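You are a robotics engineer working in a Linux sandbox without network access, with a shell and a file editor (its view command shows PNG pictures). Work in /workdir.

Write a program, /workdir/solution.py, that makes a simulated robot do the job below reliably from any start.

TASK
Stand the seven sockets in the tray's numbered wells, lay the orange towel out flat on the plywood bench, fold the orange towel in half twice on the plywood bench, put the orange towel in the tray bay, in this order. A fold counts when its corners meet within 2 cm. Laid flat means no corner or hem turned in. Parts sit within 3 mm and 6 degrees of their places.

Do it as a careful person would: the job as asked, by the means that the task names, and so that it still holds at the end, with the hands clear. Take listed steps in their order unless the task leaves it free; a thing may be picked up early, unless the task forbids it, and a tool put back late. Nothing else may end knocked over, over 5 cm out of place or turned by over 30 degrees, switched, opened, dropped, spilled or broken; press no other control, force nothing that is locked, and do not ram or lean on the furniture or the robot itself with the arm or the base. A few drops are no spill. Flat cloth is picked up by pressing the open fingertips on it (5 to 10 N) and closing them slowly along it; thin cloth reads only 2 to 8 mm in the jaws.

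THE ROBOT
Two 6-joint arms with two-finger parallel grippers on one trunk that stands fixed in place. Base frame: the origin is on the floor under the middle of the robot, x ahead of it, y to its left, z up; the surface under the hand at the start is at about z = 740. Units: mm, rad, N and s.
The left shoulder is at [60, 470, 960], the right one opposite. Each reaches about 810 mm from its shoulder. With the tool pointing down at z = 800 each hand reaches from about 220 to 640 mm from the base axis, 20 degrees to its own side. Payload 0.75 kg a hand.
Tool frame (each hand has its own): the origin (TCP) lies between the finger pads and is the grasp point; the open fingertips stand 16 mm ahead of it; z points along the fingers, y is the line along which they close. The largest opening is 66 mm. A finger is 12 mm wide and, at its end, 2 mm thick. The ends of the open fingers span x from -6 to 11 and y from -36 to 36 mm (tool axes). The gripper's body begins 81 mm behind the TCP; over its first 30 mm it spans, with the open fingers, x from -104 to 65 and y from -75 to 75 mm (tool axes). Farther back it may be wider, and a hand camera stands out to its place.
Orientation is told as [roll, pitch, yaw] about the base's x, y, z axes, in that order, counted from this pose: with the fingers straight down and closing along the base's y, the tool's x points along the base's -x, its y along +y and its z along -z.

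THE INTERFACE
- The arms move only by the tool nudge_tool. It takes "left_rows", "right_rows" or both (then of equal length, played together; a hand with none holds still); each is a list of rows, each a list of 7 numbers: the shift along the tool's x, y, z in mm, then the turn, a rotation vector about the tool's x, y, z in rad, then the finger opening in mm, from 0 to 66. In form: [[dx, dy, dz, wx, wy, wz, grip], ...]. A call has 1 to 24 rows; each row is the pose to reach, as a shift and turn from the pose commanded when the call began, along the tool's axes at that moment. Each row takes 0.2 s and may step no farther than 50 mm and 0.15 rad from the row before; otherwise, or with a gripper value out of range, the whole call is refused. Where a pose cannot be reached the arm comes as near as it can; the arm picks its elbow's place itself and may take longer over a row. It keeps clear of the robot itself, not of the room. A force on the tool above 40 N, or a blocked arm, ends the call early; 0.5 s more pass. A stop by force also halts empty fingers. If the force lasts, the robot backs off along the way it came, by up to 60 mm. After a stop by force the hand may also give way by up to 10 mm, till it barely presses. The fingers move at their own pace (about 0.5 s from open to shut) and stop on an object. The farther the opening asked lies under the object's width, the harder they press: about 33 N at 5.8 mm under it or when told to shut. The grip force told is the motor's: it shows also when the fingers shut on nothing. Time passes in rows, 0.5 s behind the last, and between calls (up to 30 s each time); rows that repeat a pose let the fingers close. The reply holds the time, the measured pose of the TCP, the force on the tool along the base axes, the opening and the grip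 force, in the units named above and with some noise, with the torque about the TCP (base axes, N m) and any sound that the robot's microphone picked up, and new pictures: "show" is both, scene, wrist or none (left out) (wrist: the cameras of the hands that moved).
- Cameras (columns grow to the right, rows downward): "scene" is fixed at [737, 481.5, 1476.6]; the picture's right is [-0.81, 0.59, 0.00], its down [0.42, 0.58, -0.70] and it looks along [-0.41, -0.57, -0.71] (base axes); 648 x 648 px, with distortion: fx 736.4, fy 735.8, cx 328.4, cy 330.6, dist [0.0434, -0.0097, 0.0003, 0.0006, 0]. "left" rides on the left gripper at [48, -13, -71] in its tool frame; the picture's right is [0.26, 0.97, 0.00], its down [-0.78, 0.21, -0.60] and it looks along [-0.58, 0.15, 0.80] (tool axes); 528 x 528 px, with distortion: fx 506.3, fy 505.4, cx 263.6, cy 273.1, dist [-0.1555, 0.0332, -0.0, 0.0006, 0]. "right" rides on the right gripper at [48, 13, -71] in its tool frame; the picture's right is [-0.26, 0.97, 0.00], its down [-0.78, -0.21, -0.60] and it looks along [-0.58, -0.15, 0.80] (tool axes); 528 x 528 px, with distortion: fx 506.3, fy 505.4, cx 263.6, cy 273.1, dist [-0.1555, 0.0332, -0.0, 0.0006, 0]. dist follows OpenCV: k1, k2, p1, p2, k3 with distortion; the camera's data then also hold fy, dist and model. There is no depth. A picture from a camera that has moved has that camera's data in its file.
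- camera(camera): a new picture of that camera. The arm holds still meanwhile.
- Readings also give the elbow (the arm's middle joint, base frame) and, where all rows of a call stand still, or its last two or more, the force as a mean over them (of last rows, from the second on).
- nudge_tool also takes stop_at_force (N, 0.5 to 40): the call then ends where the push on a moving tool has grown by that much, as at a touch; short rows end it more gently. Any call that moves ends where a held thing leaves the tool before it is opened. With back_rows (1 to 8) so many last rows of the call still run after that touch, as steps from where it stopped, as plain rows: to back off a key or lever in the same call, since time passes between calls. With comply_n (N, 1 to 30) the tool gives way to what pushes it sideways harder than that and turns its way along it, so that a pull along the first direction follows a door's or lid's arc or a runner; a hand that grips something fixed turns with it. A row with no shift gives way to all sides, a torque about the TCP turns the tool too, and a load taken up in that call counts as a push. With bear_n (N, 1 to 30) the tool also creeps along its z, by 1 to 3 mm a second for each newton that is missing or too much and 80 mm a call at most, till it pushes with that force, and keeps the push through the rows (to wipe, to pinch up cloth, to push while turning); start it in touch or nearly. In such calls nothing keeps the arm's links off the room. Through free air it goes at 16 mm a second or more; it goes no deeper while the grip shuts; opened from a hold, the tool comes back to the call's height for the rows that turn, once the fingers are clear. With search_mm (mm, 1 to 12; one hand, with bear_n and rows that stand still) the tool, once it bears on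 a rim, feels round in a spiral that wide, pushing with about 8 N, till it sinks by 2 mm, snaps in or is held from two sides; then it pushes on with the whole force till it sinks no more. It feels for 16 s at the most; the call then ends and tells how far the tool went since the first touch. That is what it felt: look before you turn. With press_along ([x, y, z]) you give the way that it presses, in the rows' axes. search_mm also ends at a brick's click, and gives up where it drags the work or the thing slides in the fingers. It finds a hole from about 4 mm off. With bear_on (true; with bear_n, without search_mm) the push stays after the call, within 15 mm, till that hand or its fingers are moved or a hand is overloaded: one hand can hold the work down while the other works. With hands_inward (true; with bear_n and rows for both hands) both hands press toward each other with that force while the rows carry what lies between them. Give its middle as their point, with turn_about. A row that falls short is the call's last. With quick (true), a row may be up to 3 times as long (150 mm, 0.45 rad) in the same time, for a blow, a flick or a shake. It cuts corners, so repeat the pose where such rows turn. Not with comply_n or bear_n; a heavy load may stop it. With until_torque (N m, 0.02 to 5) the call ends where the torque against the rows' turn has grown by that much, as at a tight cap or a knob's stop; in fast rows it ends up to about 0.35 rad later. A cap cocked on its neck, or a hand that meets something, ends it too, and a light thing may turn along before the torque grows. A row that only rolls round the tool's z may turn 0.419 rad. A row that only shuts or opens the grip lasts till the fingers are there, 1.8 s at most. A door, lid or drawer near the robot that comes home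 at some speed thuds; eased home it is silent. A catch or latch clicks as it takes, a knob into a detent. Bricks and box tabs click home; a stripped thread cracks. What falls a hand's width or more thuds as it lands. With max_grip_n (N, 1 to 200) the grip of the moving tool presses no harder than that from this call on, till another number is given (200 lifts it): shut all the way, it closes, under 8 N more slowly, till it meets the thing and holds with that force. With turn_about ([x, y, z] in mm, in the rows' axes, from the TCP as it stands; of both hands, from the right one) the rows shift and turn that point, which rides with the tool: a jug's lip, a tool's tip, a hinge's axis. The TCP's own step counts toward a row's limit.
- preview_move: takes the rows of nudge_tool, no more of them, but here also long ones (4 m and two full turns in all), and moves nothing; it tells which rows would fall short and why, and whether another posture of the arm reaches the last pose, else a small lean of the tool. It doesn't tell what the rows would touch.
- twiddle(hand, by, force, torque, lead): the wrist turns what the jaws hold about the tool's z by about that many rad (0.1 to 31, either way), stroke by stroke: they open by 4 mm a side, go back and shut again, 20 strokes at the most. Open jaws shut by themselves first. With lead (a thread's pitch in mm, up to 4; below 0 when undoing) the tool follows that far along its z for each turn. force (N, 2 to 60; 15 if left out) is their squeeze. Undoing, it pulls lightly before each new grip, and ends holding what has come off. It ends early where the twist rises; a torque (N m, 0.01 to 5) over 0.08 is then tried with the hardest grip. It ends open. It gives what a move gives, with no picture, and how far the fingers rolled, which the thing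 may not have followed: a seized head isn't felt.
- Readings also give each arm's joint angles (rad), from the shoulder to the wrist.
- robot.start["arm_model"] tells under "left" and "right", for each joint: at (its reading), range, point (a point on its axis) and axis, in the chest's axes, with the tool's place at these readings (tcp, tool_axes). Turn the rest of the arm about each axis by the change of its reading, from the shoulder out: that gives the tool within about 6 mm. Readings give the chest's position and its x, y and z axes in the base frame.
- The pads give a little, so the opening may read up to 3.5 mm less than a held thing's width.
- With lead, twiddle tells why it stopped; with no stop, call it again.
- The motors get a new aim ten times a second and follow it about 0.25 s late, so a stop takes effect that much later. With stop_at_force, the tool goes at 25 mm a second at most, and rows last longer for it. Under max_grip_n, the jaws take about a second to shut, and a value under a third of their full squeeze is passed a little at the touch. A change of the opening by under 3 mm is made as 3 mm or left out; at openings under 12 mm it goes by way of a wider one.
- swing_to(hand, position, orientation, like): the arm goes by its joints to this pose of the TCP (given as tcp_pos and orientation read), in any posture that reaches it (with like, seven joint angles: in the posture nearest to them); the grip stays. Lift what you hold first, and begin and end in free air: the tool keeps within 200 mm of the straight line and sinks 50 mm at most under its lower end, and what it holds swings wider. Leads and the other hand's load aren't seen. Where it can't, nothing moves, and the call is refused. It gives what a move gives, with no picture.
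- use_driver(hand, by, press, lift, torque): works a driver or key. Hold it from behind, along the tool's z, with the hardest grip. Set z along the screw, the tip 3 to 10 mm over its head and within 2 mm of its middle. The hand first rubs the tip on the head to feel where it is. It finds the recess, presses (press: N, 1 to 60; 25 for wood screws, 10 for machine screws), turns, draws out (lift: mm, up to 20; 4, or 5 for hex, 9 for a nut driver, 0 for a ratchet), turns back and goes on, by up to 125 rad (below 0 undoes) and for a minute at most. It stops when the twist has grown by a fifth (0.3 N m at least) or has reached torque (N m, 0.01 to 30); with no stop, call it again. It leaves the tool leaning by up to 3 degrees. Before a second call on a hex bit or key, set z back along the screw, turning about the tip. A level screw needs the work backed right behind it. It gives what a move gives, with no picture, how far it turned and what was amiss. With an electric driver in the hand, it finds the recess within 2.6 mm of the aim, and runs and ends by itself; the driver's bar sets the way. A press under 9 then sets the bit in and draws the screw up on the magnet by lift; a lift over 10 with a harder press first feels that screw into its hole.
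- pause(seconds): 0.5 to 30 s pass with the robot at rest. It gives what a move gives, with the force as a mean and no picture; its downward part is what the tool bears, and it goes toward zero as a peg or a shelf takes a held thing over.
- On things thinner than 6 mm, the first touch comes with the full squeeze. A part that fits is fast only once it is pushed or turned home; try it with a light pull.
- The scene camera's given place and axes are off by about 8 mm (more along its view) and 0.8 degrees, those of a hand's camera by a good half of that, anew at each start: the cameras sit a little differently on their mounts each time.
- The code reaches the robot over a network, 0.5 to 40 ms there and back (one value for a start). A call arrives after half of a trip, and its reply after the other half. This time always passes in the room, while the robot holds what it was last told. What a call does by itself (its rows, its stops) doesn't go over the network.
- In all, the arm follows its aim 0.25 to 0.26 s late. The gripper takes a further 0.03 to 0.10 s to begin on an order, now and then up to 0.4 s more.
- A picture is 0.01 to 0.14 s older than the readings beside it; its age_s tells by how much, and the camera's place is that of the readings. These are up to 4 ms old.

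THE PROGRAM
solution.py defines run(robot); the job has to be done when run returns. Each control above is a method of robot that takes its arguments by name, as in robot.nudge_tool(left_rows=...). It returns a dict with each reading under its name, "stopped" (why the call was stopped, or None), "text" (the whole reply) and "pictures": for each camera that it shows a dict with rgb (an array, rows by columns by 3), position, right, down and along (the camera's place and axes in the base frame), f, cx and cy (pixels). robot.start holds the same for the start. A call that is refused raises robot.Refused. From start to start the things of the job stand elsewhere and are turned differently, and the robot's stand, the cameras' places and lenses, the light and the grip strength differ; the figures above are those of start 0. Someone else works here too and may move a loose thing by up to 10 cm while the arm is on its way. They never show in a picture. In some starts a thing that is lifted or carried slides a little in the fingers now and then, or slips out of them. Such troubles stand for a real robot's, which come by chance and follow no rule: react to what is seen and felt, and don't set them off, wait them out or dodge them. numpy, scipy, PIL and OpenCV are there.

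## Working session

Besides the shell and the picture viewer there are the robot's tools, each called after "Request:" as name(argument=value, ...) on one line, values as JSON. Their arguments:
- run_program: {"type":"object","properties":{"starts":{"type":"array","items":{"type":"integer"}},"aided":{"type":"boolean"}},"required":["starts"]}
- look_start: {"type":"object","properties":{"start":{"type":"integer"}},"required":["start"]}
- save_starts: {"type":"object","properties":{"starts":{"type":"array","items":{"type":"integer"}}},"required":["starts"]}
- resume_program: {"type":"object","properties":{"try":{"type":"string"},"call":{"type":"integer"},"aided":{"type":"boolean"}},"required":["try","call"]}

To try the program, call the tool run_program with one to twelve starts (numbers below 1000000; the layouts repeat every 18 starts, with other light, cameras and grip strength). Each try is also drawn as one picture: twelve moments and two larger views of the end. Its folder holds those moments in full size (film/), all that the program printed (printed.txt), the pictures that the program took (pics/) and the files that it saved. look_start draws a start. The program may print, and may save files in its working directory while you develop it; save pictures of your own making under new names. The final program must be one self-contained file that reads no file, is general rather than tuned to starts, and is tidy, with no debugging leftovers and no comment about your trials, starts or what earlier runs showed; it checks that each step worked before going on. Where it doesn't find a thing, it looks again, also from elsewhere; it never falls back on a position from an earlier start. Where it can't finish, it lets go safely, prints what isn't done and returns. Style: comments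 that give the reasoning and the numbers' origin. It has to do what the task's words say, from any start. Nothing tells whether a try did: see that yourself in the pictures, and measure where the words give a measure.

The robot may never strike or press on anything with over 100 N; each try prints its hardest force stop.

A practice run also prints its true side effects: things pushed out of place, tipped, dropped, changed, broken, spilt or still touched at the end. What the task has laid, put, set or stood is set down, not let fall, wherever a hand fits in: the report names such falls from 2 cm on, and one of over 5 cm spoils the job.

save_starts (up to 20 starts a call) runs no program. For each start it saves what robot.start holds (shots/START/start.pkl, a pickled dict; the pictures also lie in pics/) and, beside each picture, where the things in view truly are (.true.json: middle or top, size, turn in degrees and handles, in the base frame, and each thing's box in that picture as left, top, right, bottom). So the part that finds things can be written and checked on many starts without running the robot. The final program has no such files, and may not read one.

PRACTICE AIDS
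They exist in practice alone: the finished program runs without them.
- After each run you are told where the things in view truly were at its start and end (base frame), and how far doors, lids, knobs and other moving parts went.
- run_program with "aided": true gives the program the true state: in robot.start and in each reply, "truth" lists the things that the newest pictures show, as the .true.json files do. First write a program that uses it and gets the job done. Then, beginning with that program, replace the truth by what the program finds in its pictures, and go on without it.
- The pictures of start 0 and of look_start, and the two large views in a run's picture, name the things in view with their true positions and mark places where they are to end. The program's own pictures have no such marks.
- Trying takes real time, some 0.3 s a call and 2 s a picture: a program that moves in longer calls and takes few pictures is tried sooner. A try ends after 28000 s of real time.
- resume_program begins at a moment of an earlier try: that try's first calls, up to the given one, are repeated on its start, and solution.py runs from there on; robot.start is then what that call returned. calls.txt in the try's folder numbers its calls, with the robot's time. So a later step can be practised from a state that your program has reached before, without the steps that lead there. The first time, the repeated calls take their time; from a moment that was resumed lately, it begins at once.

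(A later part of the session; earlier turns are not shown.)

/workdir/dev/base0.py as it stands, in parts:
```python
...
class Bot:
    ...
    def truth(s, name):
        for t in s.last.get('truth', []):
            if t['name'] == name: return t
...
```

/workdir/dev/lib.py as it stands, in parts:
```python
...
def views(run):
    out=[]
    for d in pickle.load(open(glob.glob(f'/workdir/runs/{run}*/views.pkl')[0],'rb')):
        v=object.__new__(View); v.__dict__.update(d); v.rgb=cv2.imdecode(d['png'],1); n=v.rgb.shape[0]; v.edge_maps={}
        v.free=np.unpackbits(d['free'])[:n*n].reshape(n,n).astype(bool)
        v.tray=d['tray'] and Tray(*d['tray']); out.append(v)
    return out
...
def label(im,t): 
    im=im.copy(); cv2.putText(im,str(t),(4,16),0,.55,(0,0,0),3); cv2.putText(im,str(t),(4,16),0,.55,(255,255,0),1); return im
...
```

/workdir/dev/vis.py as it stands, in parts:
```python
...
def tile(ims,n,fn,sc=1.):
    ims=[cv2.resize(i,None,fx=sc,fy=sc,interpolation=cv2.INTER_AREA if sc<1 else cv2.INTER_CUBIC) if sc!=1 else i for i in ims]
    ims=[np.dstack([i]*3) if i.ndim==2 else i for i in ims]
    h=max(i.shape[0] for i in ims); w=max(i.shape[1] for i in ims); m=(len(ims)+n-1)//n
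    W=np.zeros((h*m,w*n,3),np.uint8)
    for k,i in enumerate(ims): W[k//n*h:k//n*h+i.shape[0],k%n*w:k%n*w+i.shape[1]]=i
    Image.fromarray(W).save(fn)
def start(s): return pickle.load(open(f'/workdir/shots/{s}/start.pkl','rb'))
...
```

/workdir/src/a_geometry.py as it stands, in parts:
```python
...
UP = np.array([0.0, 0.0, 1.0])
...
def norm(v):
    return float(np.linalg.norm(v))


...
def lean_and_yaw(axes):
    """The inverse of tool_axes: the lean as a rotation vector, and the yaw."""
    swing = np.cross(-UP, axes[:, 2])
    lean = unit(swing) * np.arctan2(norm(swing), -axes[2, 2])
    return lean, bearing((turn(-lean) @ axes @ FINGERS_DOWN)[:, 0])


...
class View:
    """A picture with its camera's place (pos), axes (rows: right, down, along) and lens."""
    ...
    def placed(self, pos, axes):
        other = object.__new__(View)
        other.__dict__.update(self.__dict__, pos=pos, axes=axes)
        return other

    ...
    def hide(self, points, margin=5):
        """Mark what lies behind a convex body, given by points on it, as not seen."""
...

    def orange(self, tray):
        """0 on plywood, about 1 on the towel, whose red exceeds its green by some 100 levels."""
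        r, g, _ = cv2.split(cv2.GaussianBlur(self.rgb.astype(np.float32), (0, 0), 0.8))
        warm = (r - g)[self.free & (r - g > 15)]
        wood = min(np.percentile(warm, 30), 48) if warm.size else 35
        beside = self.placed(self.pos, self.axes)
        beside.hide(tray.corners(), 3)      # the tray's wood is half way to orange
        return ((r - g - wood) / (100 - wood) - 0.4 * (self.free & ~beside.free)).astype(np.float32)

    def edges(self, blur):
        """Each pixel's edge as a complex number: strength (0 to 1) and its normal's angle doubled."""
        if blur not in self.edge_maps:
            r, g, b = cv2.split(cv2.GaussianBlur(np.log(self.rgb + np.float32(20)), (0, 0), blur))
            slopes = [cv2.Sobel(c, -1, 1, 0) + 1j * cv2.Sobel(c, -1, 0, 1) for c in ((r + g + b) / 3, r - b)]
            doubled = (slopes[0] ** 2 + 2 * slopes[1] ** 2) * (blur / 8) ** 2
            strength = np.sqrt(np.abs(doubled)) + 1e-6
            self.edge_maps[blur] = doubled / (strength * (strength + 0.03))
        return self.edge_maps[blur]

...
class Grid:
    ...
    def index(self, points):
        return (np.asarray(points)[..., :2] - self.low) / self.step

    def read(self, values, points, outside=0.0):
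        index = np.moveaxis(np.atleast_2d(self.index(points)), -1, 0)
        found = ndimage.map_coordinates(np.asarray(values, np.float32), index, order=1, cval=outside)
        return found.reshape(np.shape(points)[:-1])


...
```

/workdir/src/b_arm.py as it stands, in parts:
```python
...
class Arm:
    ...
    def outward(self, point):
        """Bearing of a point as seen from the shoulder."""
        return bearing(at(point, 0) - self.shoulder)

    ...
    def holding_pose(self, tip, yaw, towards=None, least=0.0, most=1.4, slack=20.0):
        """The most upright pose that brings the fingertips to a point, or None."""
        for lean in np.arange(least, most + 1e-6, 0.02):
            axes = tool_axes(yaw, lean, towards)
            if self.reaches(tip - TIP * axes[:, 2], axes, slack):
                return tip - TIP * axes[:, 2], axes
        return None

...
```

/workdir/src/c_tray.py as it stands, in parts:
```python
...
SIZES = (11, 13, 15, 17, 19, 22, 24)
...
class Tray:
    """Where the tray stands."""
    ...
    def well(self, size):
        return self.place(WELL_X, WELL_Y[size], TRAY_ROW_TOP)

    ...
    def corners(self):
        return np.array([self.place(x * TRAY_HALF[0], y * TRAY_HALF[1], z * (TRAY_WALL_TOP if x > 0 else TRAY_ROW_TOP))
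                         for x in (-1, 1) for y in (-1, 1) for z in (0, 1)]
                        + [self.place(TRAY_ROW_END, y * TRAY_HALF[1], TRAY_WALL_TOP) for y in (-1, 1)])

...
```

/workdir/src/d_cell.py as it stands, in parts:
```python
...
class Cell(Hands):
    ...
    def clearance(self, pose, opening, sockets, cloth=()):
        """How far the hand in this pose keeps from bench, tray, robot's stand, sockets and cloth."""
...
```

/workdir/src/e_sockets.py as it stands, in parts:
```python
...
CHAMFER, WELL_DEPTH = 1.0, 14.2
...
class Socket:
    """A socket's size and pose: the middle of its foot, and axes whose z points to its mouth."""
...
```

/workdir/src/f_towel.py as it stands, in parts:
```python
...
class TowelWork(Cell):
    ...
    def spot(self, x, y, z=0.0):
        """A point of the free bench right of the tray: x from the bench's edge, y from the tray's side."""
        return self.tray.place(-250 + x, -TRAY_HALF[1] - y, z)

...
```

View /tmp/o.png

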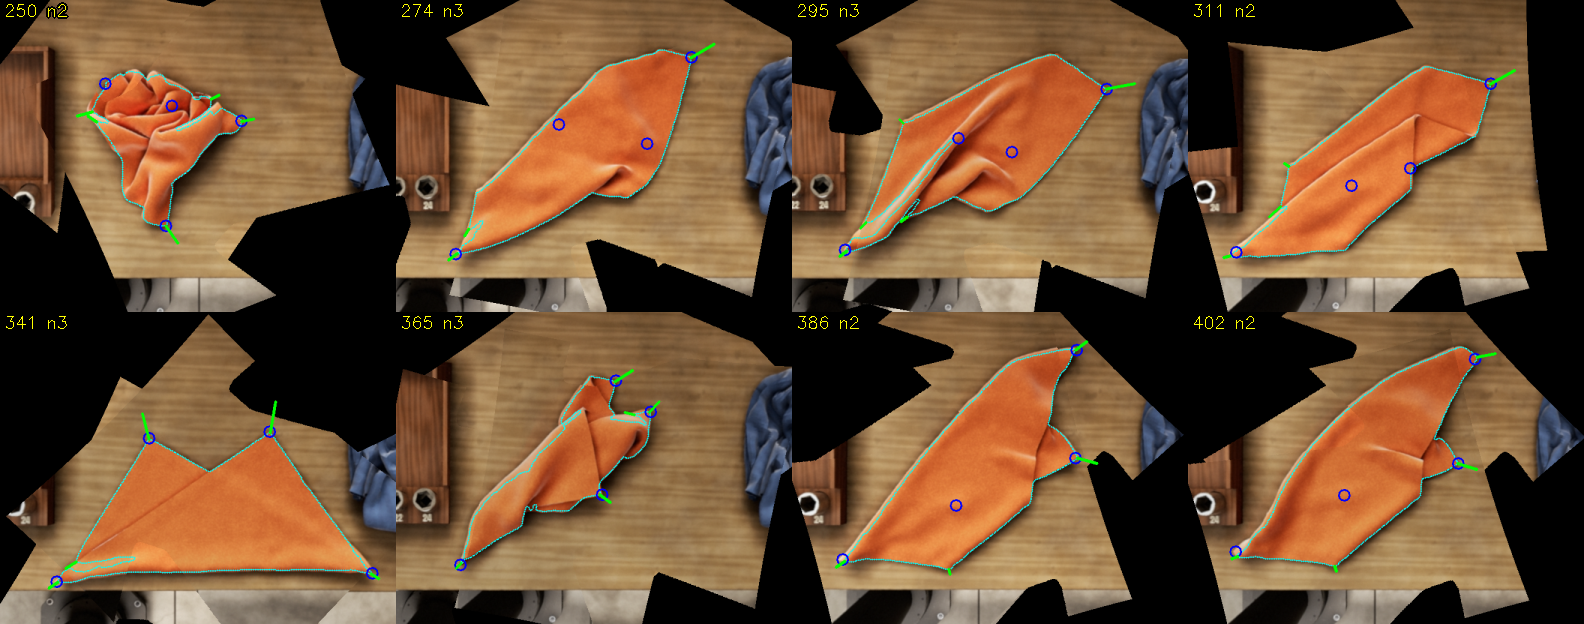

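```bash
cd /workdir/dev && sed -n 1,60p ../src/c_tray.py && sed -n 1,75p ../src/e_sockets.py
```

```text
# ======================================================================================
# The tray, and calibration on it
# ======================================================================================

# The tray, measured in pictures. Its frame lies on the bench under its middle, with x from
# the row of wells to the bay and y towards the smallest well.
SIZES = (11, 13, 15, 17, 19, 22, 24)
TRAY_HALF = np.array([135.0, 145.0])
TRAY_WALL_TOP, TRAY_ROW_TOP, TRAY_FLOOR, TRAY_WALL = 40.0, 22.2, 8.0, 8.0
TRAY_ROW_END, WELL_X, LABEL_X = -77.0, -99.0, -126.0
WELL_Y = dict(zip(SIZES, (120.7, 89.55, 55.5, 18.5, -21.5, -64.65, -111.25)))
WELL_RADIUS = dict(zip(SIZES, (8.8, 10.1, 11.6, 13.1, 14.6, 16.3, 18.0)))


class Tray:
    """Where the tray stands."""

    def __init__(self, x, y, yaw):
        self.pos, self.yaw, self.axes = np.array([x, y, BENCH]), yaw, turn(yaw * UP)

    def place(self, *local):
        return self.pos + self.axes @ np.array(local, float)

    def local(self, points):
        return (np.asarray(points) - self.pos) @ self.axes

    def well(self, size):
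        return self.place(WELL_X, WELL_Y[size], TRAY_ROW_TOP)

    def distance(self, points):
        """How far points lie outside the tray, seen from above (below 0: inside)."""
        over = np.abs((np.asarray(points)[..., :2] - self.pos[:2]) @ self.axes[:2, :2]) - TRAY_HALF
        return np.linalg.norm(np.maximum(over, 0), axis=-1) + np.minimum(over.max(-1), 0)

    def corners(self):
        return np.array([self.place(x * TRAY_HALF[0], y * TRAY_HALF[1], z * (TRAY_WALL_TOP if x > 0 else TRAY_ROW_TOP))
                         for x in (-1, 1) for y in (-1, 1) for z in (0, 1)]
                        + [self.place(TRAY_ROW_END, y * TRAY_HALF[1], TRAY_WALL_TOP) for y in (-1, 1)])

    def rims(self, sizes, count=24):
        outline = Outline()
        for size in sizes:
            outline.circle(self.well(size), WELL_RADIUS[size], count)
        return outline

    def silhouette(self, eye):
        """The tray's edges against the bench: a side's foot if the side shows, else its top."""
        (x, y), eye, outline = TRAY_HALF, self.local(eye), Outline()
        sides = [((-x, -y), (-x, y), (1, 0), TRAY_ROW_TOP, 30), ((x, -y), (x, y), (-1, 0), TRAY_WALL_TOP, 30)]
        for s in (-1, 1):
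            sides += [((-x, s * y), (TRAY_ROW_END - 10, s * y), (0, -s), TRAY_ROW_TOP, 6),
                      ((TRAY_ROW_END, s * y), (x, s * y), (0, -s), TRAY_WALL_TOP, 22)]
        for a, b, inward, top, count in sides:
            z = 0.0 if (eye[:2] - a) @ inward < 0 else top
            outline.line(self.place(*a, z), self.place(*b, z), self.axes @ at(inward, 0), count, 0.04)
        return outline


def match_row(view, near, reach, yaws, scales=(1.0,), filled=()):
    """Search a rectified picture for the dark wells and the white numbers beside them.
# ======================================================================================
# Sockets
# ======================================================================================

# Outer diameter and height of each size, measured in pictures; a well is 1.8 mm wider.
DIAMETER = dict(zip(SIZES, (16.2, 18.8, 21.7, 24.7, 27.5, 31.1, 34.5)))
HEIGHT = dict(zip(SIZES, (37.0, 38.0, 39.0, 40.0, 42.0, 43.0, 45.0)))
CHAMFER, WELL_DEPTH = 1.0, 14.2
# Fingertips over the socket's foot. A deep grasp keeps the socket from pivoting on the pads,
# and still brings it to within 4 mm of the well's floor.
GRASP_HEIGHT = 12.0
TRAVEL = BENCH + 70.0       # clears seated sockets (53 mm over the bench) and the heap of cloth
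SURE = 0.52                 # edge agreement: sockets reach 0.6 to 0.8, clutter 0.4


class Socket:
    """A socket's size and pose: the middle of its foot, and axes whose z points to its mouth."""

    def __init__(self, size, foot, axes=np.eye(3), score=0.0):
        self.size, self.foot, self.axes, self.score = size, np.array(foot, float), axes, score
        self.radius, self.height = DIAMETER[size] / 2, HEIGHT[size]

    @property
    def top(self):
        return self.foot + self.height * self.axes[:, 2]

    @property
    def tilt(self):
        return float(np.arccos(np.clip(self.axes[2, 2], -1, 1)))

    def body(self):
        """Points round the foot and the mouth."""
        ring = self.radius * np.array([heading(angle) for angle in np.arange(12) * np.pi / 6]) @ self.axes.T
        return np.vstack([self.foot + ring, self.top + ring])

    def distance(self, points):
        """How far points lie outside the socket."""
        local = (points - self.foot) @ self.axes
        return np.maximum(np.linalg.norm(local[..., :2], axis=-1) - self.radius,
                          np.abs(local[..., 2] - self.height / 2) - self.height / 2)

    def grasp(self, yaw, lean):
        """The tool's pose, with yaw and lean in the socket's own axes, that centres it on the pads."""
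        axes = tool_axes(yaw, lean)
        ahead = np.clip(11 * np.tan(lean), 5.5 - self.radius, self.radius - 5.5) - 1.5
        tip = (GRASP_HEIGHT + 7 * np.sin(abs(lean))) * UP + ahead * heading(yaw)
        return self.foot + self.axes @ (tip - TIP * axes[:, 2]), self.axes @ axes

    def carried(self, old, new):
        """This socket after the hand that holds it has gone from one pose to another."""
        spin = new[1] @ old[1].T
        return Socket(self.size, new[0] + spin @ (self.foot - old[0]), spin @ self.axes, self.score)

    def outline(self, eye):
        """The edges that show from eye, about the middle of the mouth: points and directions."""
        r, h, c = self.radius, self.height, CHAMFER
        sight = self.axes.T @ (eye - self.top)
        angle = np.arange(36) * np.pi / 18
        out, along = np.c_[np.cos(angle), np.sin(angle), 0 * angle], np.c_[-np.sin(angle), np.cos(angle), 0 * angle]
        near = out @ sight > r
        edges = [(r * out - c * UP, along, (out + UP) @ sight > r), (r * out - h * UP, along, near | (sight[2] < -h))]
        if sight[2] > 0:
            flat = np.pi / 3 * (np.arange(36) // 6)
            side = np.c_[-np.sin(flat), np.cos(flat), 0 * flat]
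            slide = (np.arange(36) % 6 - 2.5)[:, None] / 6
            edges += [((r - c) * out, along, ...),
                      (self.size / 2 * (np.cross(side, UP) + slide * side), side, ...)]
        if norm(sight[:2]) > 1.5 * r:
            for graze in np.array([-1, 1]) * np.arccos(r / norm(sight[:2])):
                line = r * heading(bearing(sight) + graze) - np.linspace(0.15, 0.95, 9)[:, None] * h * UP
                edges.append((line, np.tile(UP, (9, 1)), ...))
        return tuple(np.vstack([edge[k][edge[2]] for edge in edges]) @ self.axes.T for k in (0, 1))

    def fitted(self, view, shifts, turns=(), blurs=(0.8, 0.55, 0.4, 0.28, 0.25, 0.25), count=300):
        """The pose nearby whose edges run best along those in the picture.
```

```bash
cd /workdir/dev && cat >> lib.py <<'EOF'
def thaw(o):
    if isinstance(o, dict) and '__cls__' in o:
        x = object.__new__(globals()[o['__cls__']]); x.__dict__.update({k: v for k, v in o.items() if k != '__cls__'}); return x
    return o
def cell(path='/workdir/runs/011_start7/ck_sockets.pkl', cls=None):
    n,st,tr=pickle.load(open(path,'rb'))
    c=object.__new__(cls or TowelWork); c.__dict__.update({k:thaw(v) for k,v in st.items()}); c.arms=(c.left,c.right); return c
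EOF
cat > bp2.py <<'EOF'
from lib import *
c=cell(); L=c.left
sockets = [Socket(size, c.tray.well(size) - WELL_DEPTH * UP) for size in SIZES]
for x in (20,40,60,80,110):
  for y in (-60,-30,0,15,30,50):
    p=c.spot(x,y,4); out=L.outward(p); row=[]
    for d in (-100,-80,-60,-45,-30,-10):
        t=np.radians(d); r=[]
        for yaw in (t,t+np.pi):
            pose=L.holding_pose(p,yaw,t,most=.8)
            r.append('  -   ' if pose is None else '%.2f/%2.0f'%(norm(lean_and_yaw(pose[1])[0]),c.clearance(pose,64,sockets)))
        row.append(r[0])
    print(x,y,round(norm((p-L.shoulder)[:2])),' | '.join(row))
EOF
python3 bp2.py
```

```text
20 -60 575 0.00/ 6 | 0.00/ 6 | 0.00/ 6 | 0.00/ 6 | 0.00/ 6 | 0.00/11
20 -30 603 0.10/10 | 0.10/ 2 | 0.10/-1 | 0.10/-1 | 0.12/-2 | 0.16/-3
20 0 631 0.26/ 8 | 0.24/-1 | 0.22/-11 | 0.24/-12 | 0.30/-18 | 0.50/-27
20 15 645 0.34/ 7 | 0.30/-1 | 0.30/-18 | 0.32/-19 | 0.40/-27 |   -   
20 30 659 0.42/ 5 | 0.36/-2 | 0.36/-23 | 0.40/-27 | 0.50/-37 |   -   
20 50 678 0.54/ 4 | 0.46/-6 | 0.46/-27 | 0.52/-39 | 0.74/-48 |   -   
40 -60 582 0.00/12 | 0.00/12 | 0.00/11 | 0.00/ 9 | 0.00/12 | 0.00/12
40 -30 610 0.16/ 9 | 0.14/10 | 0.14/ 4 | 0.14/ 0 | 0.16/ 2 | 0.22/ 8
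40 0 638 0.30/ 7 | 0.26/ 8 | 0.26/-1 | 0.28/-8 | 0.34/-10 | 0.56/-18
40 15 652 0.38/ 6 | 0.34/ 7 | 0.34/-4 | 0.36/-12 | 0.44/-16 |   -   
40 30 666 0.48/ 5 | 0.40/ 6 | 0.40/-6 | 0.44/-16 | 0.54/-21 |   -   
40 50 685 0.60/ 3 | 0.50/ 4 | 0.50/-11 | 0.56/-20 |   -    |   -   
60 -60 591 0.04/11 | 0.04/11 | 0.04/11 | 0.04/11 | 0.04/11 | 0.04/11
60 -30 618 0.20/ 9 | 0.18/ 9 | 0.16/ 9 | 0.18/ 9 | 0.20/ 9 | 0.28/ 8
60 0 645 0.36/ 6 | 0.30/ 7 | 0.30/ 7 | 0.32/ 7 | 0.38/ 3 |   -   
60 15 659 0.44/ 5 | 0.38/ 6 | 0.36/ 6 | 0.40/ 1 | 0.48/-8 |   -   
60 30 673 0.54/ 4 | 0.44/ 5 | 0.44/ 5 | 0.48/-7 | 0.58/-17 |   -   
60 50 692 0.68/-4 | 0.54/ 4 | 0.54/ 3 | 0.60/-14 |   -    |   -   
80 -60 600 0.10/-5 | 0.08/-5 | 0.08/-2 | 0.08/ 1 | 0.10/ 9 | 0.12/10
80 -30 627 0.26/-8 | 0.22/-4 | 0.20/-1 | 0.22/ 4 | 0.24/ 8 | 0.36/ 6
80 0 654 0.42/-6 | 0.34/-3 | 0.34/-1 | 0.36/ 5 | 0.42/ 5 |   -   
80 15 667 0.50/-1 | 0.42/-3 | 0.40/-0 | 0.44/ 5 | 0.52/ 4 |   -   
80 30 681 0.60/ 3 | 0.50/ 0 | 0.48/ 4 | 0.52/ 4 | 0.64/-0 |   -   
80 50 699   -    | 0.60/ 3 | 0.58/ 3 | 0.64/ 2 |   -    |   -   
110 -60 614 0.18/-32 | 0.16/-31 | 0.14/-28 | 0.16/-25 | 0.16/-18 | 0.22/-7
110 -30 640 0.36/-31 | 0.28/-31 | 0.28/-27 | 0.28/-24 | 0.32/-17 | 0.46/-6
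110 0 667 0.54/-14 | 0.42/-17 | 0.40/-23 | 0.42/-23 | 0.50/-16 |   -   
110 15 680 0.64/-11 | 0.50/-11 | 0.48/-17 | 0.50/-16 | 0.58/-16 |   -   
110 30 694   -    | 0.58/-7 | 0.54/-8 | 0.58/-11 | 0.76/-7 |   -   
110 50 712   -    | 0.70/-1 | 0.66/-4 | 0.74/-2 |   -    |   -   
```

```bash
cd /workdir && awk '{c=substr($1,2)+0; if ((c>=253 && c<=263)||(c>=344&&c<=355)||(c>=369&&c<=378)) print}' runs/016_start7/log.txt | sed 's/rot \[[^]]*\]//; s/  */ /g' | cut -c1-150; sed -n 255,262p runs/016_start7/calls.txt | cut -c1-250
```

```text
[253 374s] mv r tip [ 365.5 -296.8 769.5] goal-p [-4.7 -3.2 -4.8] F [-0.5 0.7 1.5] gap 65.60 
[254 375s] mv r tip [ 363.5 -296.9 758.5] goal-p [-4.3 -3.4 -5.3] F [-0.2 0.1 -0.7] gap 65.60 
[255 376s] mv r tip [ 364.3 -296. 750.7] goal-p [-4.7 -4.5 -6. ] F [1.1 1.4 1.3] gap 65.60 
[256 377s] mv r tip [ 363.8 -296.4 739.4] goal-p [-4.2 -4.2 -4.7] F [-0.3 0.2 1.6] gap 65.60 
[257 378s] mv r tip [ 364. -296.5 738.9] goal-p [-4.3 -4. -8.2] F [-4.1 -2.3 15.2] gap 65.60 
[258 379s] mv r tip [ 364.5 -297.5 738.9] goal-p [-4.9 -3. -8.2] F [-0.4 -0.3 2.6] gap 59.50 stopped in row 2 (right hand): the force on the tool pass
[259 380s] mv r tip [ 365. -297.3 738.6] goal-p [-0.5 -0.1 -9.7] F [-10.3 -6.8 27.3] gap 59.50 ['stops so far: 1, the hardest at 40 N']
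[260 383s] mv r tip [ 364.6 -293.9 739.1] goal-p [ 0. -3.5 -10.2] F [-0.7 0.5 1.7] gap 17.00 stopped in row 8 (right hand): the force on the tool pass
[261 385s] mv r tip [ 365.8 -296.3 739.1] goal-p [-1.2 2.5 0. ] F [-1. -0.2 0.2] gap 2.70 ['stops so far: 2, the hardest at 40 N']
[261 385s] pinch right miss [0.4 1. 0.7] tip [ 365.8 -296.3 739.1] lean 0.00 force 26.00 -1.10 GAP 2.70
[262 390s] mv r tip [ 573.3 -542.9 1266.2] goal-p [-1.5 8.8 13.4] F [ 0.1 -1.2 -0.5] gap 2.70 ['stops so far: 2, the hardest at 40 N']
[263 395s] mv r tip [ 338.9 -172.5 792.5] goal-p [-6.1 4.5 -2.5] F [ 0.5 -0.5 1.3] gap 2.40 ['stops so far: 2, the hardest at 40 N']
[344 589s] mv r tip [ 297.2 -630.8 769.6] goal-p [-2.1 -3.8 2.1] F [0.2 0.8 1.3] gap 66.00 ['stops so far: 2, the hardest at 40 N']
[345 590s] mv r tip [ 297.1 -632.4 758.6] goal-p [-1.4 -3.8 1.5] F [ 0.1 -0.9 0.8] gap 66.00 ['stops so far: 2, the hardest at 40 N']
[346 591s] mv r tip [ 297.3 -632.4 749.9] goal-p [-1. -3.9 1.6] F [-0.2 0.3 0.9] gap 66.00 ['stops so far: 2, the hardest at 40 N']
[347 592s] mv r tip [ 297.5 -632.1 740.5] goal-p [-1.2 -4.2 1. ] F [0.1 0. 0.9] gap 66.00 ['stops so far: 2, the hardest at 40 N']
[348 593s] mv r tip [ 298.1 -632.2 737.9] goal-p [-1.8 -4.1 -0.4] F [-1.5 -0.1 11.9] gap 66.00 ['stops so far: 2, the hardest at 40 N']
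[349 594s] mv r tip [ 296.2 -630.6 737.9] goal-p [-0. -5.7 -0.4] F [-0.5 -0.1 1.9] gap 34.30 stopped in row 6 (right hand): the force on the tool pass
[350 596s] mv r tip [ 296.4 -630.7 737.8] goal-p [-0.2 0.1 -9.9] F [-0.1 1. 4.8] gap 34.30 stopped in row 3 (right hand): the force on the tool passed
[351 597s] mv r tip [ 297.4 -631.2 737.9] goal-p [-0.9 0.5 -4.1] F [ 0.3 -0.6 -0.4] gap 34.00 ['stops so far: 4, the hardest at 40 N']
[352 598s] mv r tip [ 298.3 -632.1 737.9] goal-p [-1.7 1.3 -8.1] F [-2.5 1.1 12.6] gap 34.70 ['stops so far: 4, the hardest at 40 N']
[353 600s] mv r tip [ 295.4 -630.2 738.1] goal-p [ 1. -0.6 -8.3] F [-0.7 -0.9 1.7] gap 25.20 stopped in row 3 (right hand): the held thing left the to
[354 602s] mv r tip [ 295.2 -629.5 737.9] goal-p [ 0.2 -0.6 0.2] F [-0.2 1.3 0.9] gap 2.70 ['stops so far: 4, the hardest at 40 N']
[354 602s] pinch right miss [-0.4 0. -0.1] tip [ 295.2 -629.5 737.9] lean 0.00 force 11.70 0.00 GAP 2.70
[355 607s] mv r tip [ 571.8 -531.6 1273.1] goal-p [ 0.1 -2.6 6.6] F [-3. 0.6 -3.7] gap 2.70 ['stops so far: 4, the hardest at 40 N']
[369 636s] mv r tip [ 321.5 -156.7 769.1] goal-p [-3.3 3.1 3.6] F [0. 0.6 1.4] gap 66.00 ['stops so far: 4, the hardest at 40 N']
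[370 637s] mv r tip [ 320.5 -155.5 759.1] goal-p [-3.1 2.8 2.4] F [0.4 0.1 1. ] gap 66.00 ['stops so far: 4, the hardest at 40 N']
[371 638s] mv r tip [ 320.5 -155.9 749.3] goal-p [-2.8 2.9 3.1] F [1.8 1.8 1.1] gap 66.00 ['stops so far: 4, the hardest at 40 N']
[372 639s] mv r tip [ 320.4 -156.5 740.5] goal-p [-2.6 3.5 2. ] F [0.4 1.2 1.3] gap 66.00 ['stops so far: 4, the hardest at 40 N']
[373 640s] mv r tip [ 320. -156.5 738.9] goal-p [-2.3 3.5 -0.4] F [-2.6 -2.9 13.6] gap 66.00 ['stops so far: 4, the hardest at 40 N']
[374 642s] mv r tip [ 319.8 -157. 739.1] goal-p [-2. 4. -0.7] F [-2.3 -3.8 4.7] gap 29.20 stopped in row 7 (right hand): the force on the tool passed 
[375 643s] mv r tip [ 320.4 -156.6 738.9] goal-p [-0.6 -0.4 -9.8] F [-7.8 -7.9 23.9] gap 30.30 ['stops so far: 5, the hardest at 40 N']
[376 645s] mv r tip [ 319.7 -157. 739.2] goal-p [ 0.1 -0. -10.1] F [ 0.6 -0.7 -0.2] gap 24.80 stopped in row 3 (right hand): the force on the tool pas
[377 650s] mv r tip [ 319.9 -156.7 739.2] goal-p [-0.2 -0.2 -0. ] F [0.7 1.4 0.8] gap 4.40 ['stops so far: 6, the hardest at 40 N']
[377 650s] pinch right miss [-0.3 -0.2 -0.7] tip [ 319.9 -156.7 739.2] lean 0.00 force 22.80 -0.30 GAP 4.40
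[378 656s] mv r tip [ 533.8 -475. 1217.8] goal-p [-4.2 4.1 15.2] F [ 0.3 0.6 -1.5] gap 4.10 ['stops so far: 6, the hardest at 40 N']
255 375.8 s nudge_tool
256 376.9 s nudge_tool
257 377.8 s nudge_tool
258 378.7 s nudge_tool
259 379.8 s nudge_tool
260 383.3 s nudge_tool
261 384.6 s nudge_tool
262 390.0 s nudge_tool
```

```bash
cd /workdir/dev && cat > q2.py <<'EOF'
from lib import *
vs=[v for v in views('016') if v.tag=='scan']
print([(v.call,v.cam) for v in vs])
sel=[v for v in vs if v.call in (341,339,337,295,402,400,384,386)][:4]
ims=[]
for v in sel:
    o=v.orange(v.tray)
    ims+= [label(v.rgb,v.call), cv2.cvtColor((np.clip(o,-.2,1.2)*180+36).astype(np.uint8),cv2.COLOR_GRAY2RGB)]
ims=[cv2.resize(i,(396,396),interpolation=cv2.INTER_AREA) for i in ims]
tile(ims,4,'/tmp/o.png')
EOF
python3 q2.py
```

```text
[(248, 'right'), (250, 'right'), (268, 'right'), (270, 'right'), (274, 'right'), (291, 'right'), (293, 'right'), (295, 'right'), (309, 'right'), (311, 'right'), (337, 'right'), (339, 'right'), (341, 'right'), (361, 'right'), (363, 'right'), (365, 'right'), (384, 'right'), (386, 'right'), (400, 'right'), (402, 'right')]
```

View /tmp/o.png

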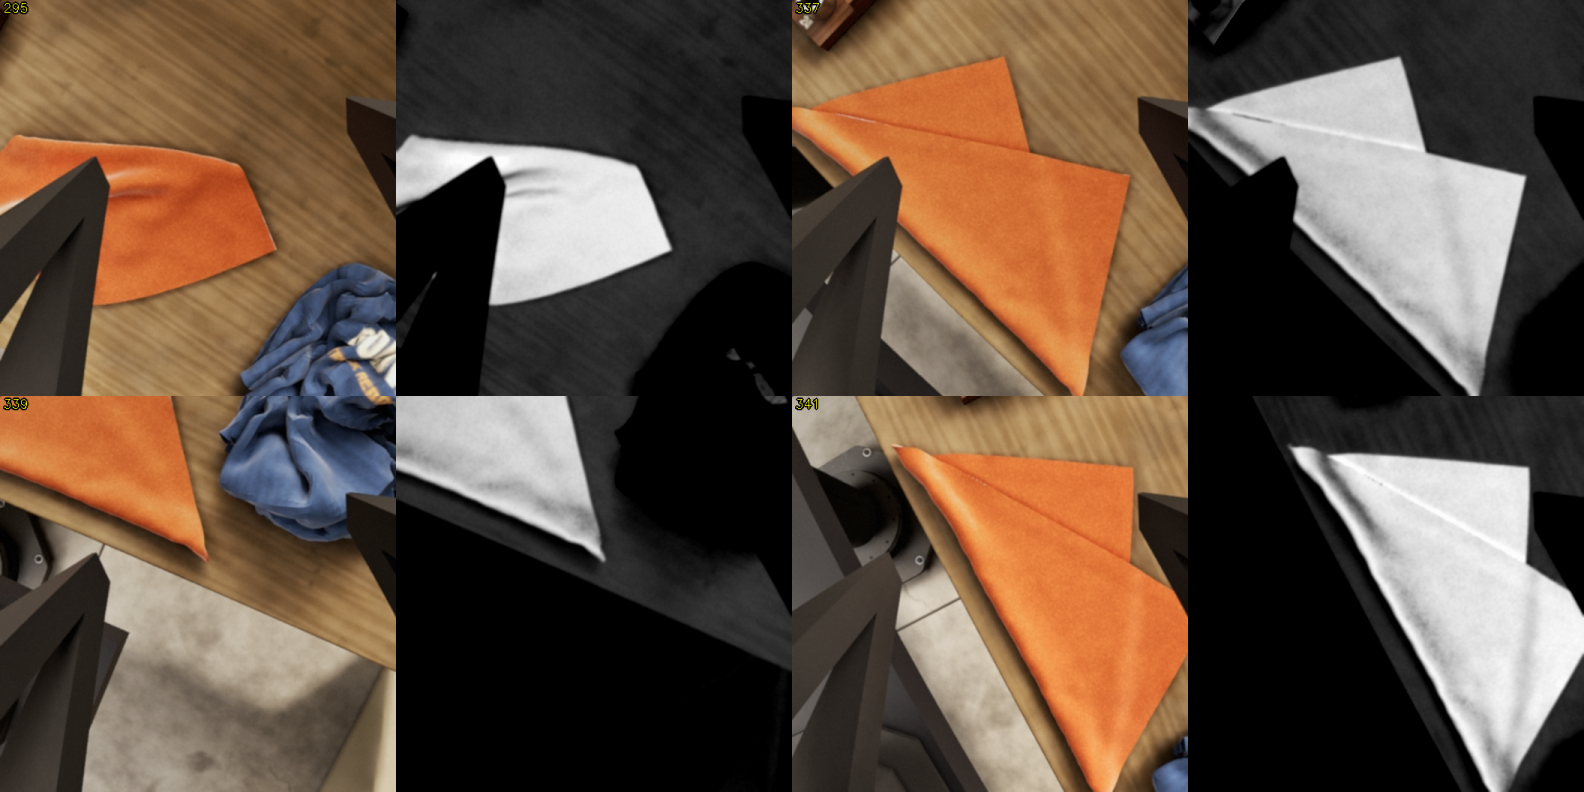

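```bash
cd /workdir/dev && cat > q3.py <<'EOF'
from lib import *
def feat(rgb):
    f=cv2.GaussianBlur(rgb.astype(np.float32),(0,0),0.8)+6
    lin=f/(1-f/275)
    return np.log(lin[...,0]/lin[...,1])
ims=[]
vs=[v for v in views('016') if v.call in (341,295,386,293)]
for v in vs:
    o=feat(v.rgb); ims+=[v.rgb, cv2.applyColorMap(np.clip(o/2*255,0,255).astype(np.uint8),cv2.COLORMAP_TURBO)[...,::-1]]
for s in range(18):
    rgb=cv2.imread(glob.glob(f'/workdir/shots/{s}/pics/*right.png')[0])[...,::-1]
    o=feat(rgb); r,g,b=[rgb[...,k].astype(float) for k in range(3)]
    tw=ndimage.binary_erosion(r-g>75,iterations=3); wood=(r-b>45)&~ndimage.binary_dilation(r-g>60,iterations=8)
    print(s,'towel',np.percentile(o[tw],[1,50]) if tw.sum()>50 else '', 'wood',np.percentile(o[wood],[50,99]), 'Rwood',np.percentile(r[wood],[50,99.5]))
    if s in (1,4,9,12): ims+=[rgb, cv2.applyColorMap(np.clip(o/2*255,0,255).astype(np.uint8),cv2.COLORMAP_TURBO)[...,::-1]]
ims=[cv2.resize(np.ascontiguousarray(i),(260,260),interpolation=cv2.INTER_AREA) for i in ims]
tile(ims,6,'/tmp/o.png')
EOF
python3 q3.py
```

```text
0 towel [1.42 1.77] wood [0.52 0.59] Rwood [158. 192.]
1 towel [1.34 1.75] wood [0.55 0.63] Rwood [155. 187.]
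2 towel [1.5  2.05] wood [0.54 0.62] Rwood [201. 230.]
3 towel [1.37 1.82] wood [0.59 0.82] Rwood [136. 188.]
4 towel [1.38 1.78] wood [0.52 0.6 ] Rwood [154. 195.]
5 towel [1.32 1.92] wood [0.57 0.77] Rwood [164. 202.]
6 towel [1.43 2.05] wood [0.65 1.  ] Rwood [211. 252.]
7 towel [1.34 1.7 ] wood [0.52 0.84] Rwood [130. 184.]
8 towel [1.32 1.67] wood [0.43 0.68] Rwood [138. 178.]
9 towel [1.32 2.03] wood [0.63 0.85] Rwood [162. 228.]
10 towel [1.5  1.78] wood [0.46 0.51] Rwood [158. 199.]
11 towel [1.24 1.61] wood [0.47 0.59] Rwood [107. 182.]
12 towel [1.25 1.65] wood [0.35 0.58] Rwood [143. 177.]
13 towel [1.4 2.4] wood [0.53 0.81] Rwood [172. 238.]
14 towel [1.53 2.24] wood [0.56 0.74] Rwood [170. 216.]
15 towel [1.25 1.54] wood [0.42 0.78] Rwood [130. 178.]
16 towel [1.39 1.99] wood [0.54 0.79] Rwood [172. 223.]
17 towel [1.34 1.77] wood [0.37 0.65] Rwood [129. 178.]
```

View /tmp/o.png

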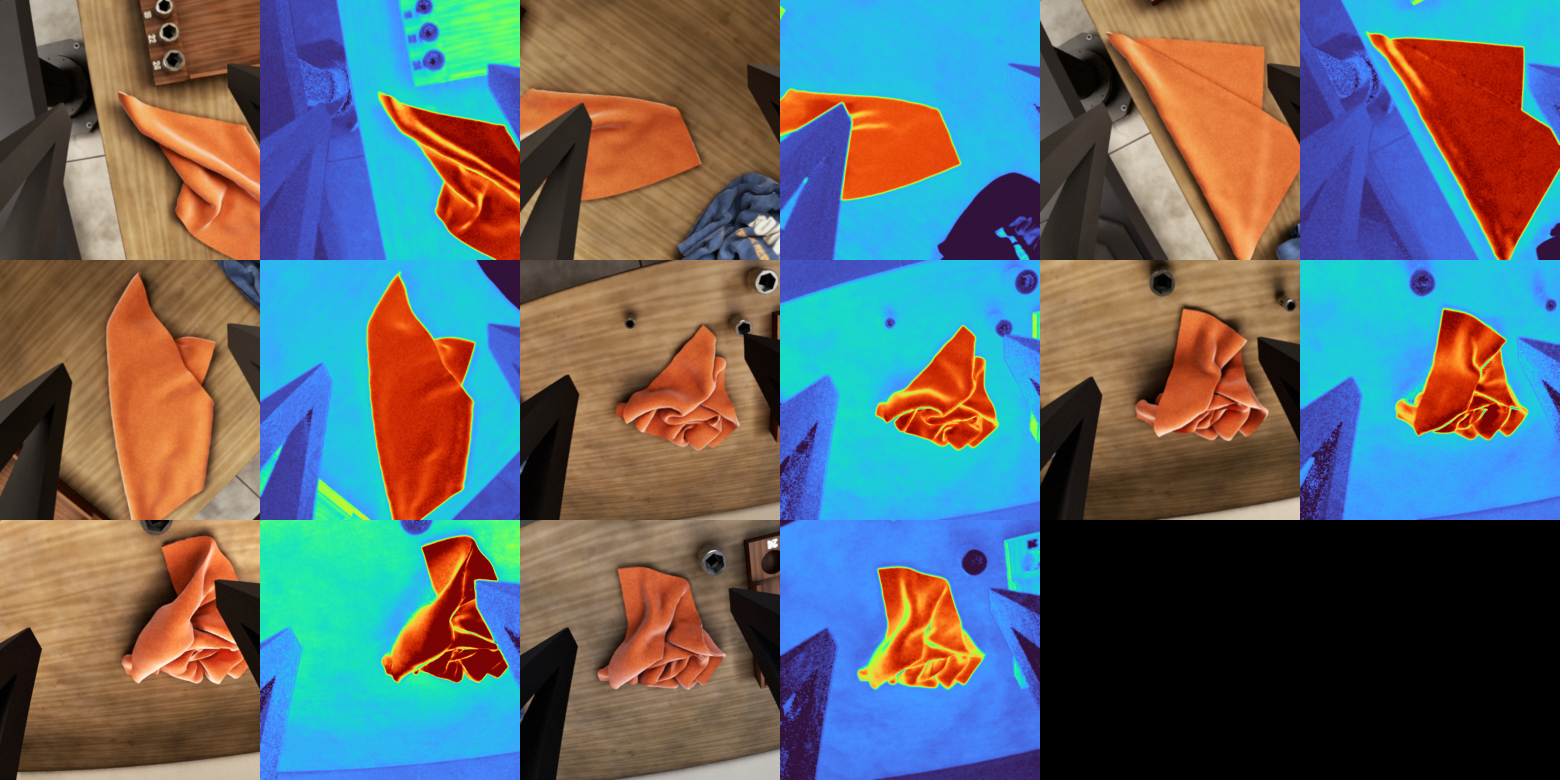

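```bash
cd /workdir && python3 - <<'EOF'
import re
p='src/a_geometry.py'; s=open(p).read()
a=s.index('    def orange(self, tray):'); b=s.index('    def edges(self, blur):')
s=s[:a]+'''    def orange(self, tray):
        """0 on plywood and about 1 on the towel, by the ratio of red to green."""
        levels = cv2.GaussianBlur(self.rgb.astype(np.float32), (0, 0), 0.8) + 6
        light = levels / (1 - levels / 285)     # undoes the cameras' roll-off in bright places
        ratio = np.log(light[..., 0] / light[..., 1])
        warm = ratio[self.free & (ratio > 0.25)]
        wood = min(np.percentile(warm, 30), 0.7) if warm.size else 0.5
        beside = self.placed(self.pos, self.axes)
        beside.hide(tray.corners(), 3)          # the tray's wood is half way to orange
        return ((ratio - wood) / 1.1 - 0.35 * (self.free & ~beside.free)).astype(np.float32)

'''+s[b:]
open(p,'w').write(s)
EOF
grep -n "orange(" src/*.py
cd dev && cat > q4.py <<'EOF'
from lib import *
vs=[v for v in views('016') if v.tag=='scan']
ims=[]
for v in vs[:12]:
    o=v.orange(v.tray); m=((o>0.4)&v.free).astype(np.uint8); im=v.rgb.copy()
    cv2.drawContours(im,cv2.findContours(m,cv2.RETR_LIST,cv2.CHAIN_APPROX_NONE)[0],-1,(0,255,255),1); ims.append(im)
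for s in (2,6,9,12,13,15):
    st=start(s); v=View(st['pictures']['right']); T=[t for t in truth(s,'scene') if t['name']=='call-out tray'][0]['centre'] if 0 else (502,2000)
    o=v.orange(Tray(T[0],T[1],0)); m=((o>0.4)).astype(np.uint8); im=v.rgb.copy()
    cv2.drawContours(im,cv2.findContours(m,cv2.RETR_LIST,cv2.CHAIN_APPROX_NONE)[0],-1,(0,255,255),1); ims.append(im)
ims=[cv2.resize(np.ascontiguousarray(i),(264,264),interpolation=cv2.INTER_AREA) for i in ims]
tile(ims,6,'/tmp/o.png')
EOF
python3 q4.py
```

```text
src/a_geometry.py:162:    def orange(self, tray):
src/e_sockets.py:169:                orange, seen = view.resample(places, view.orange(self.tray))
src/f_towel.py:102:                orange, seen = view.resample(points, view.orange(self.tray))
```

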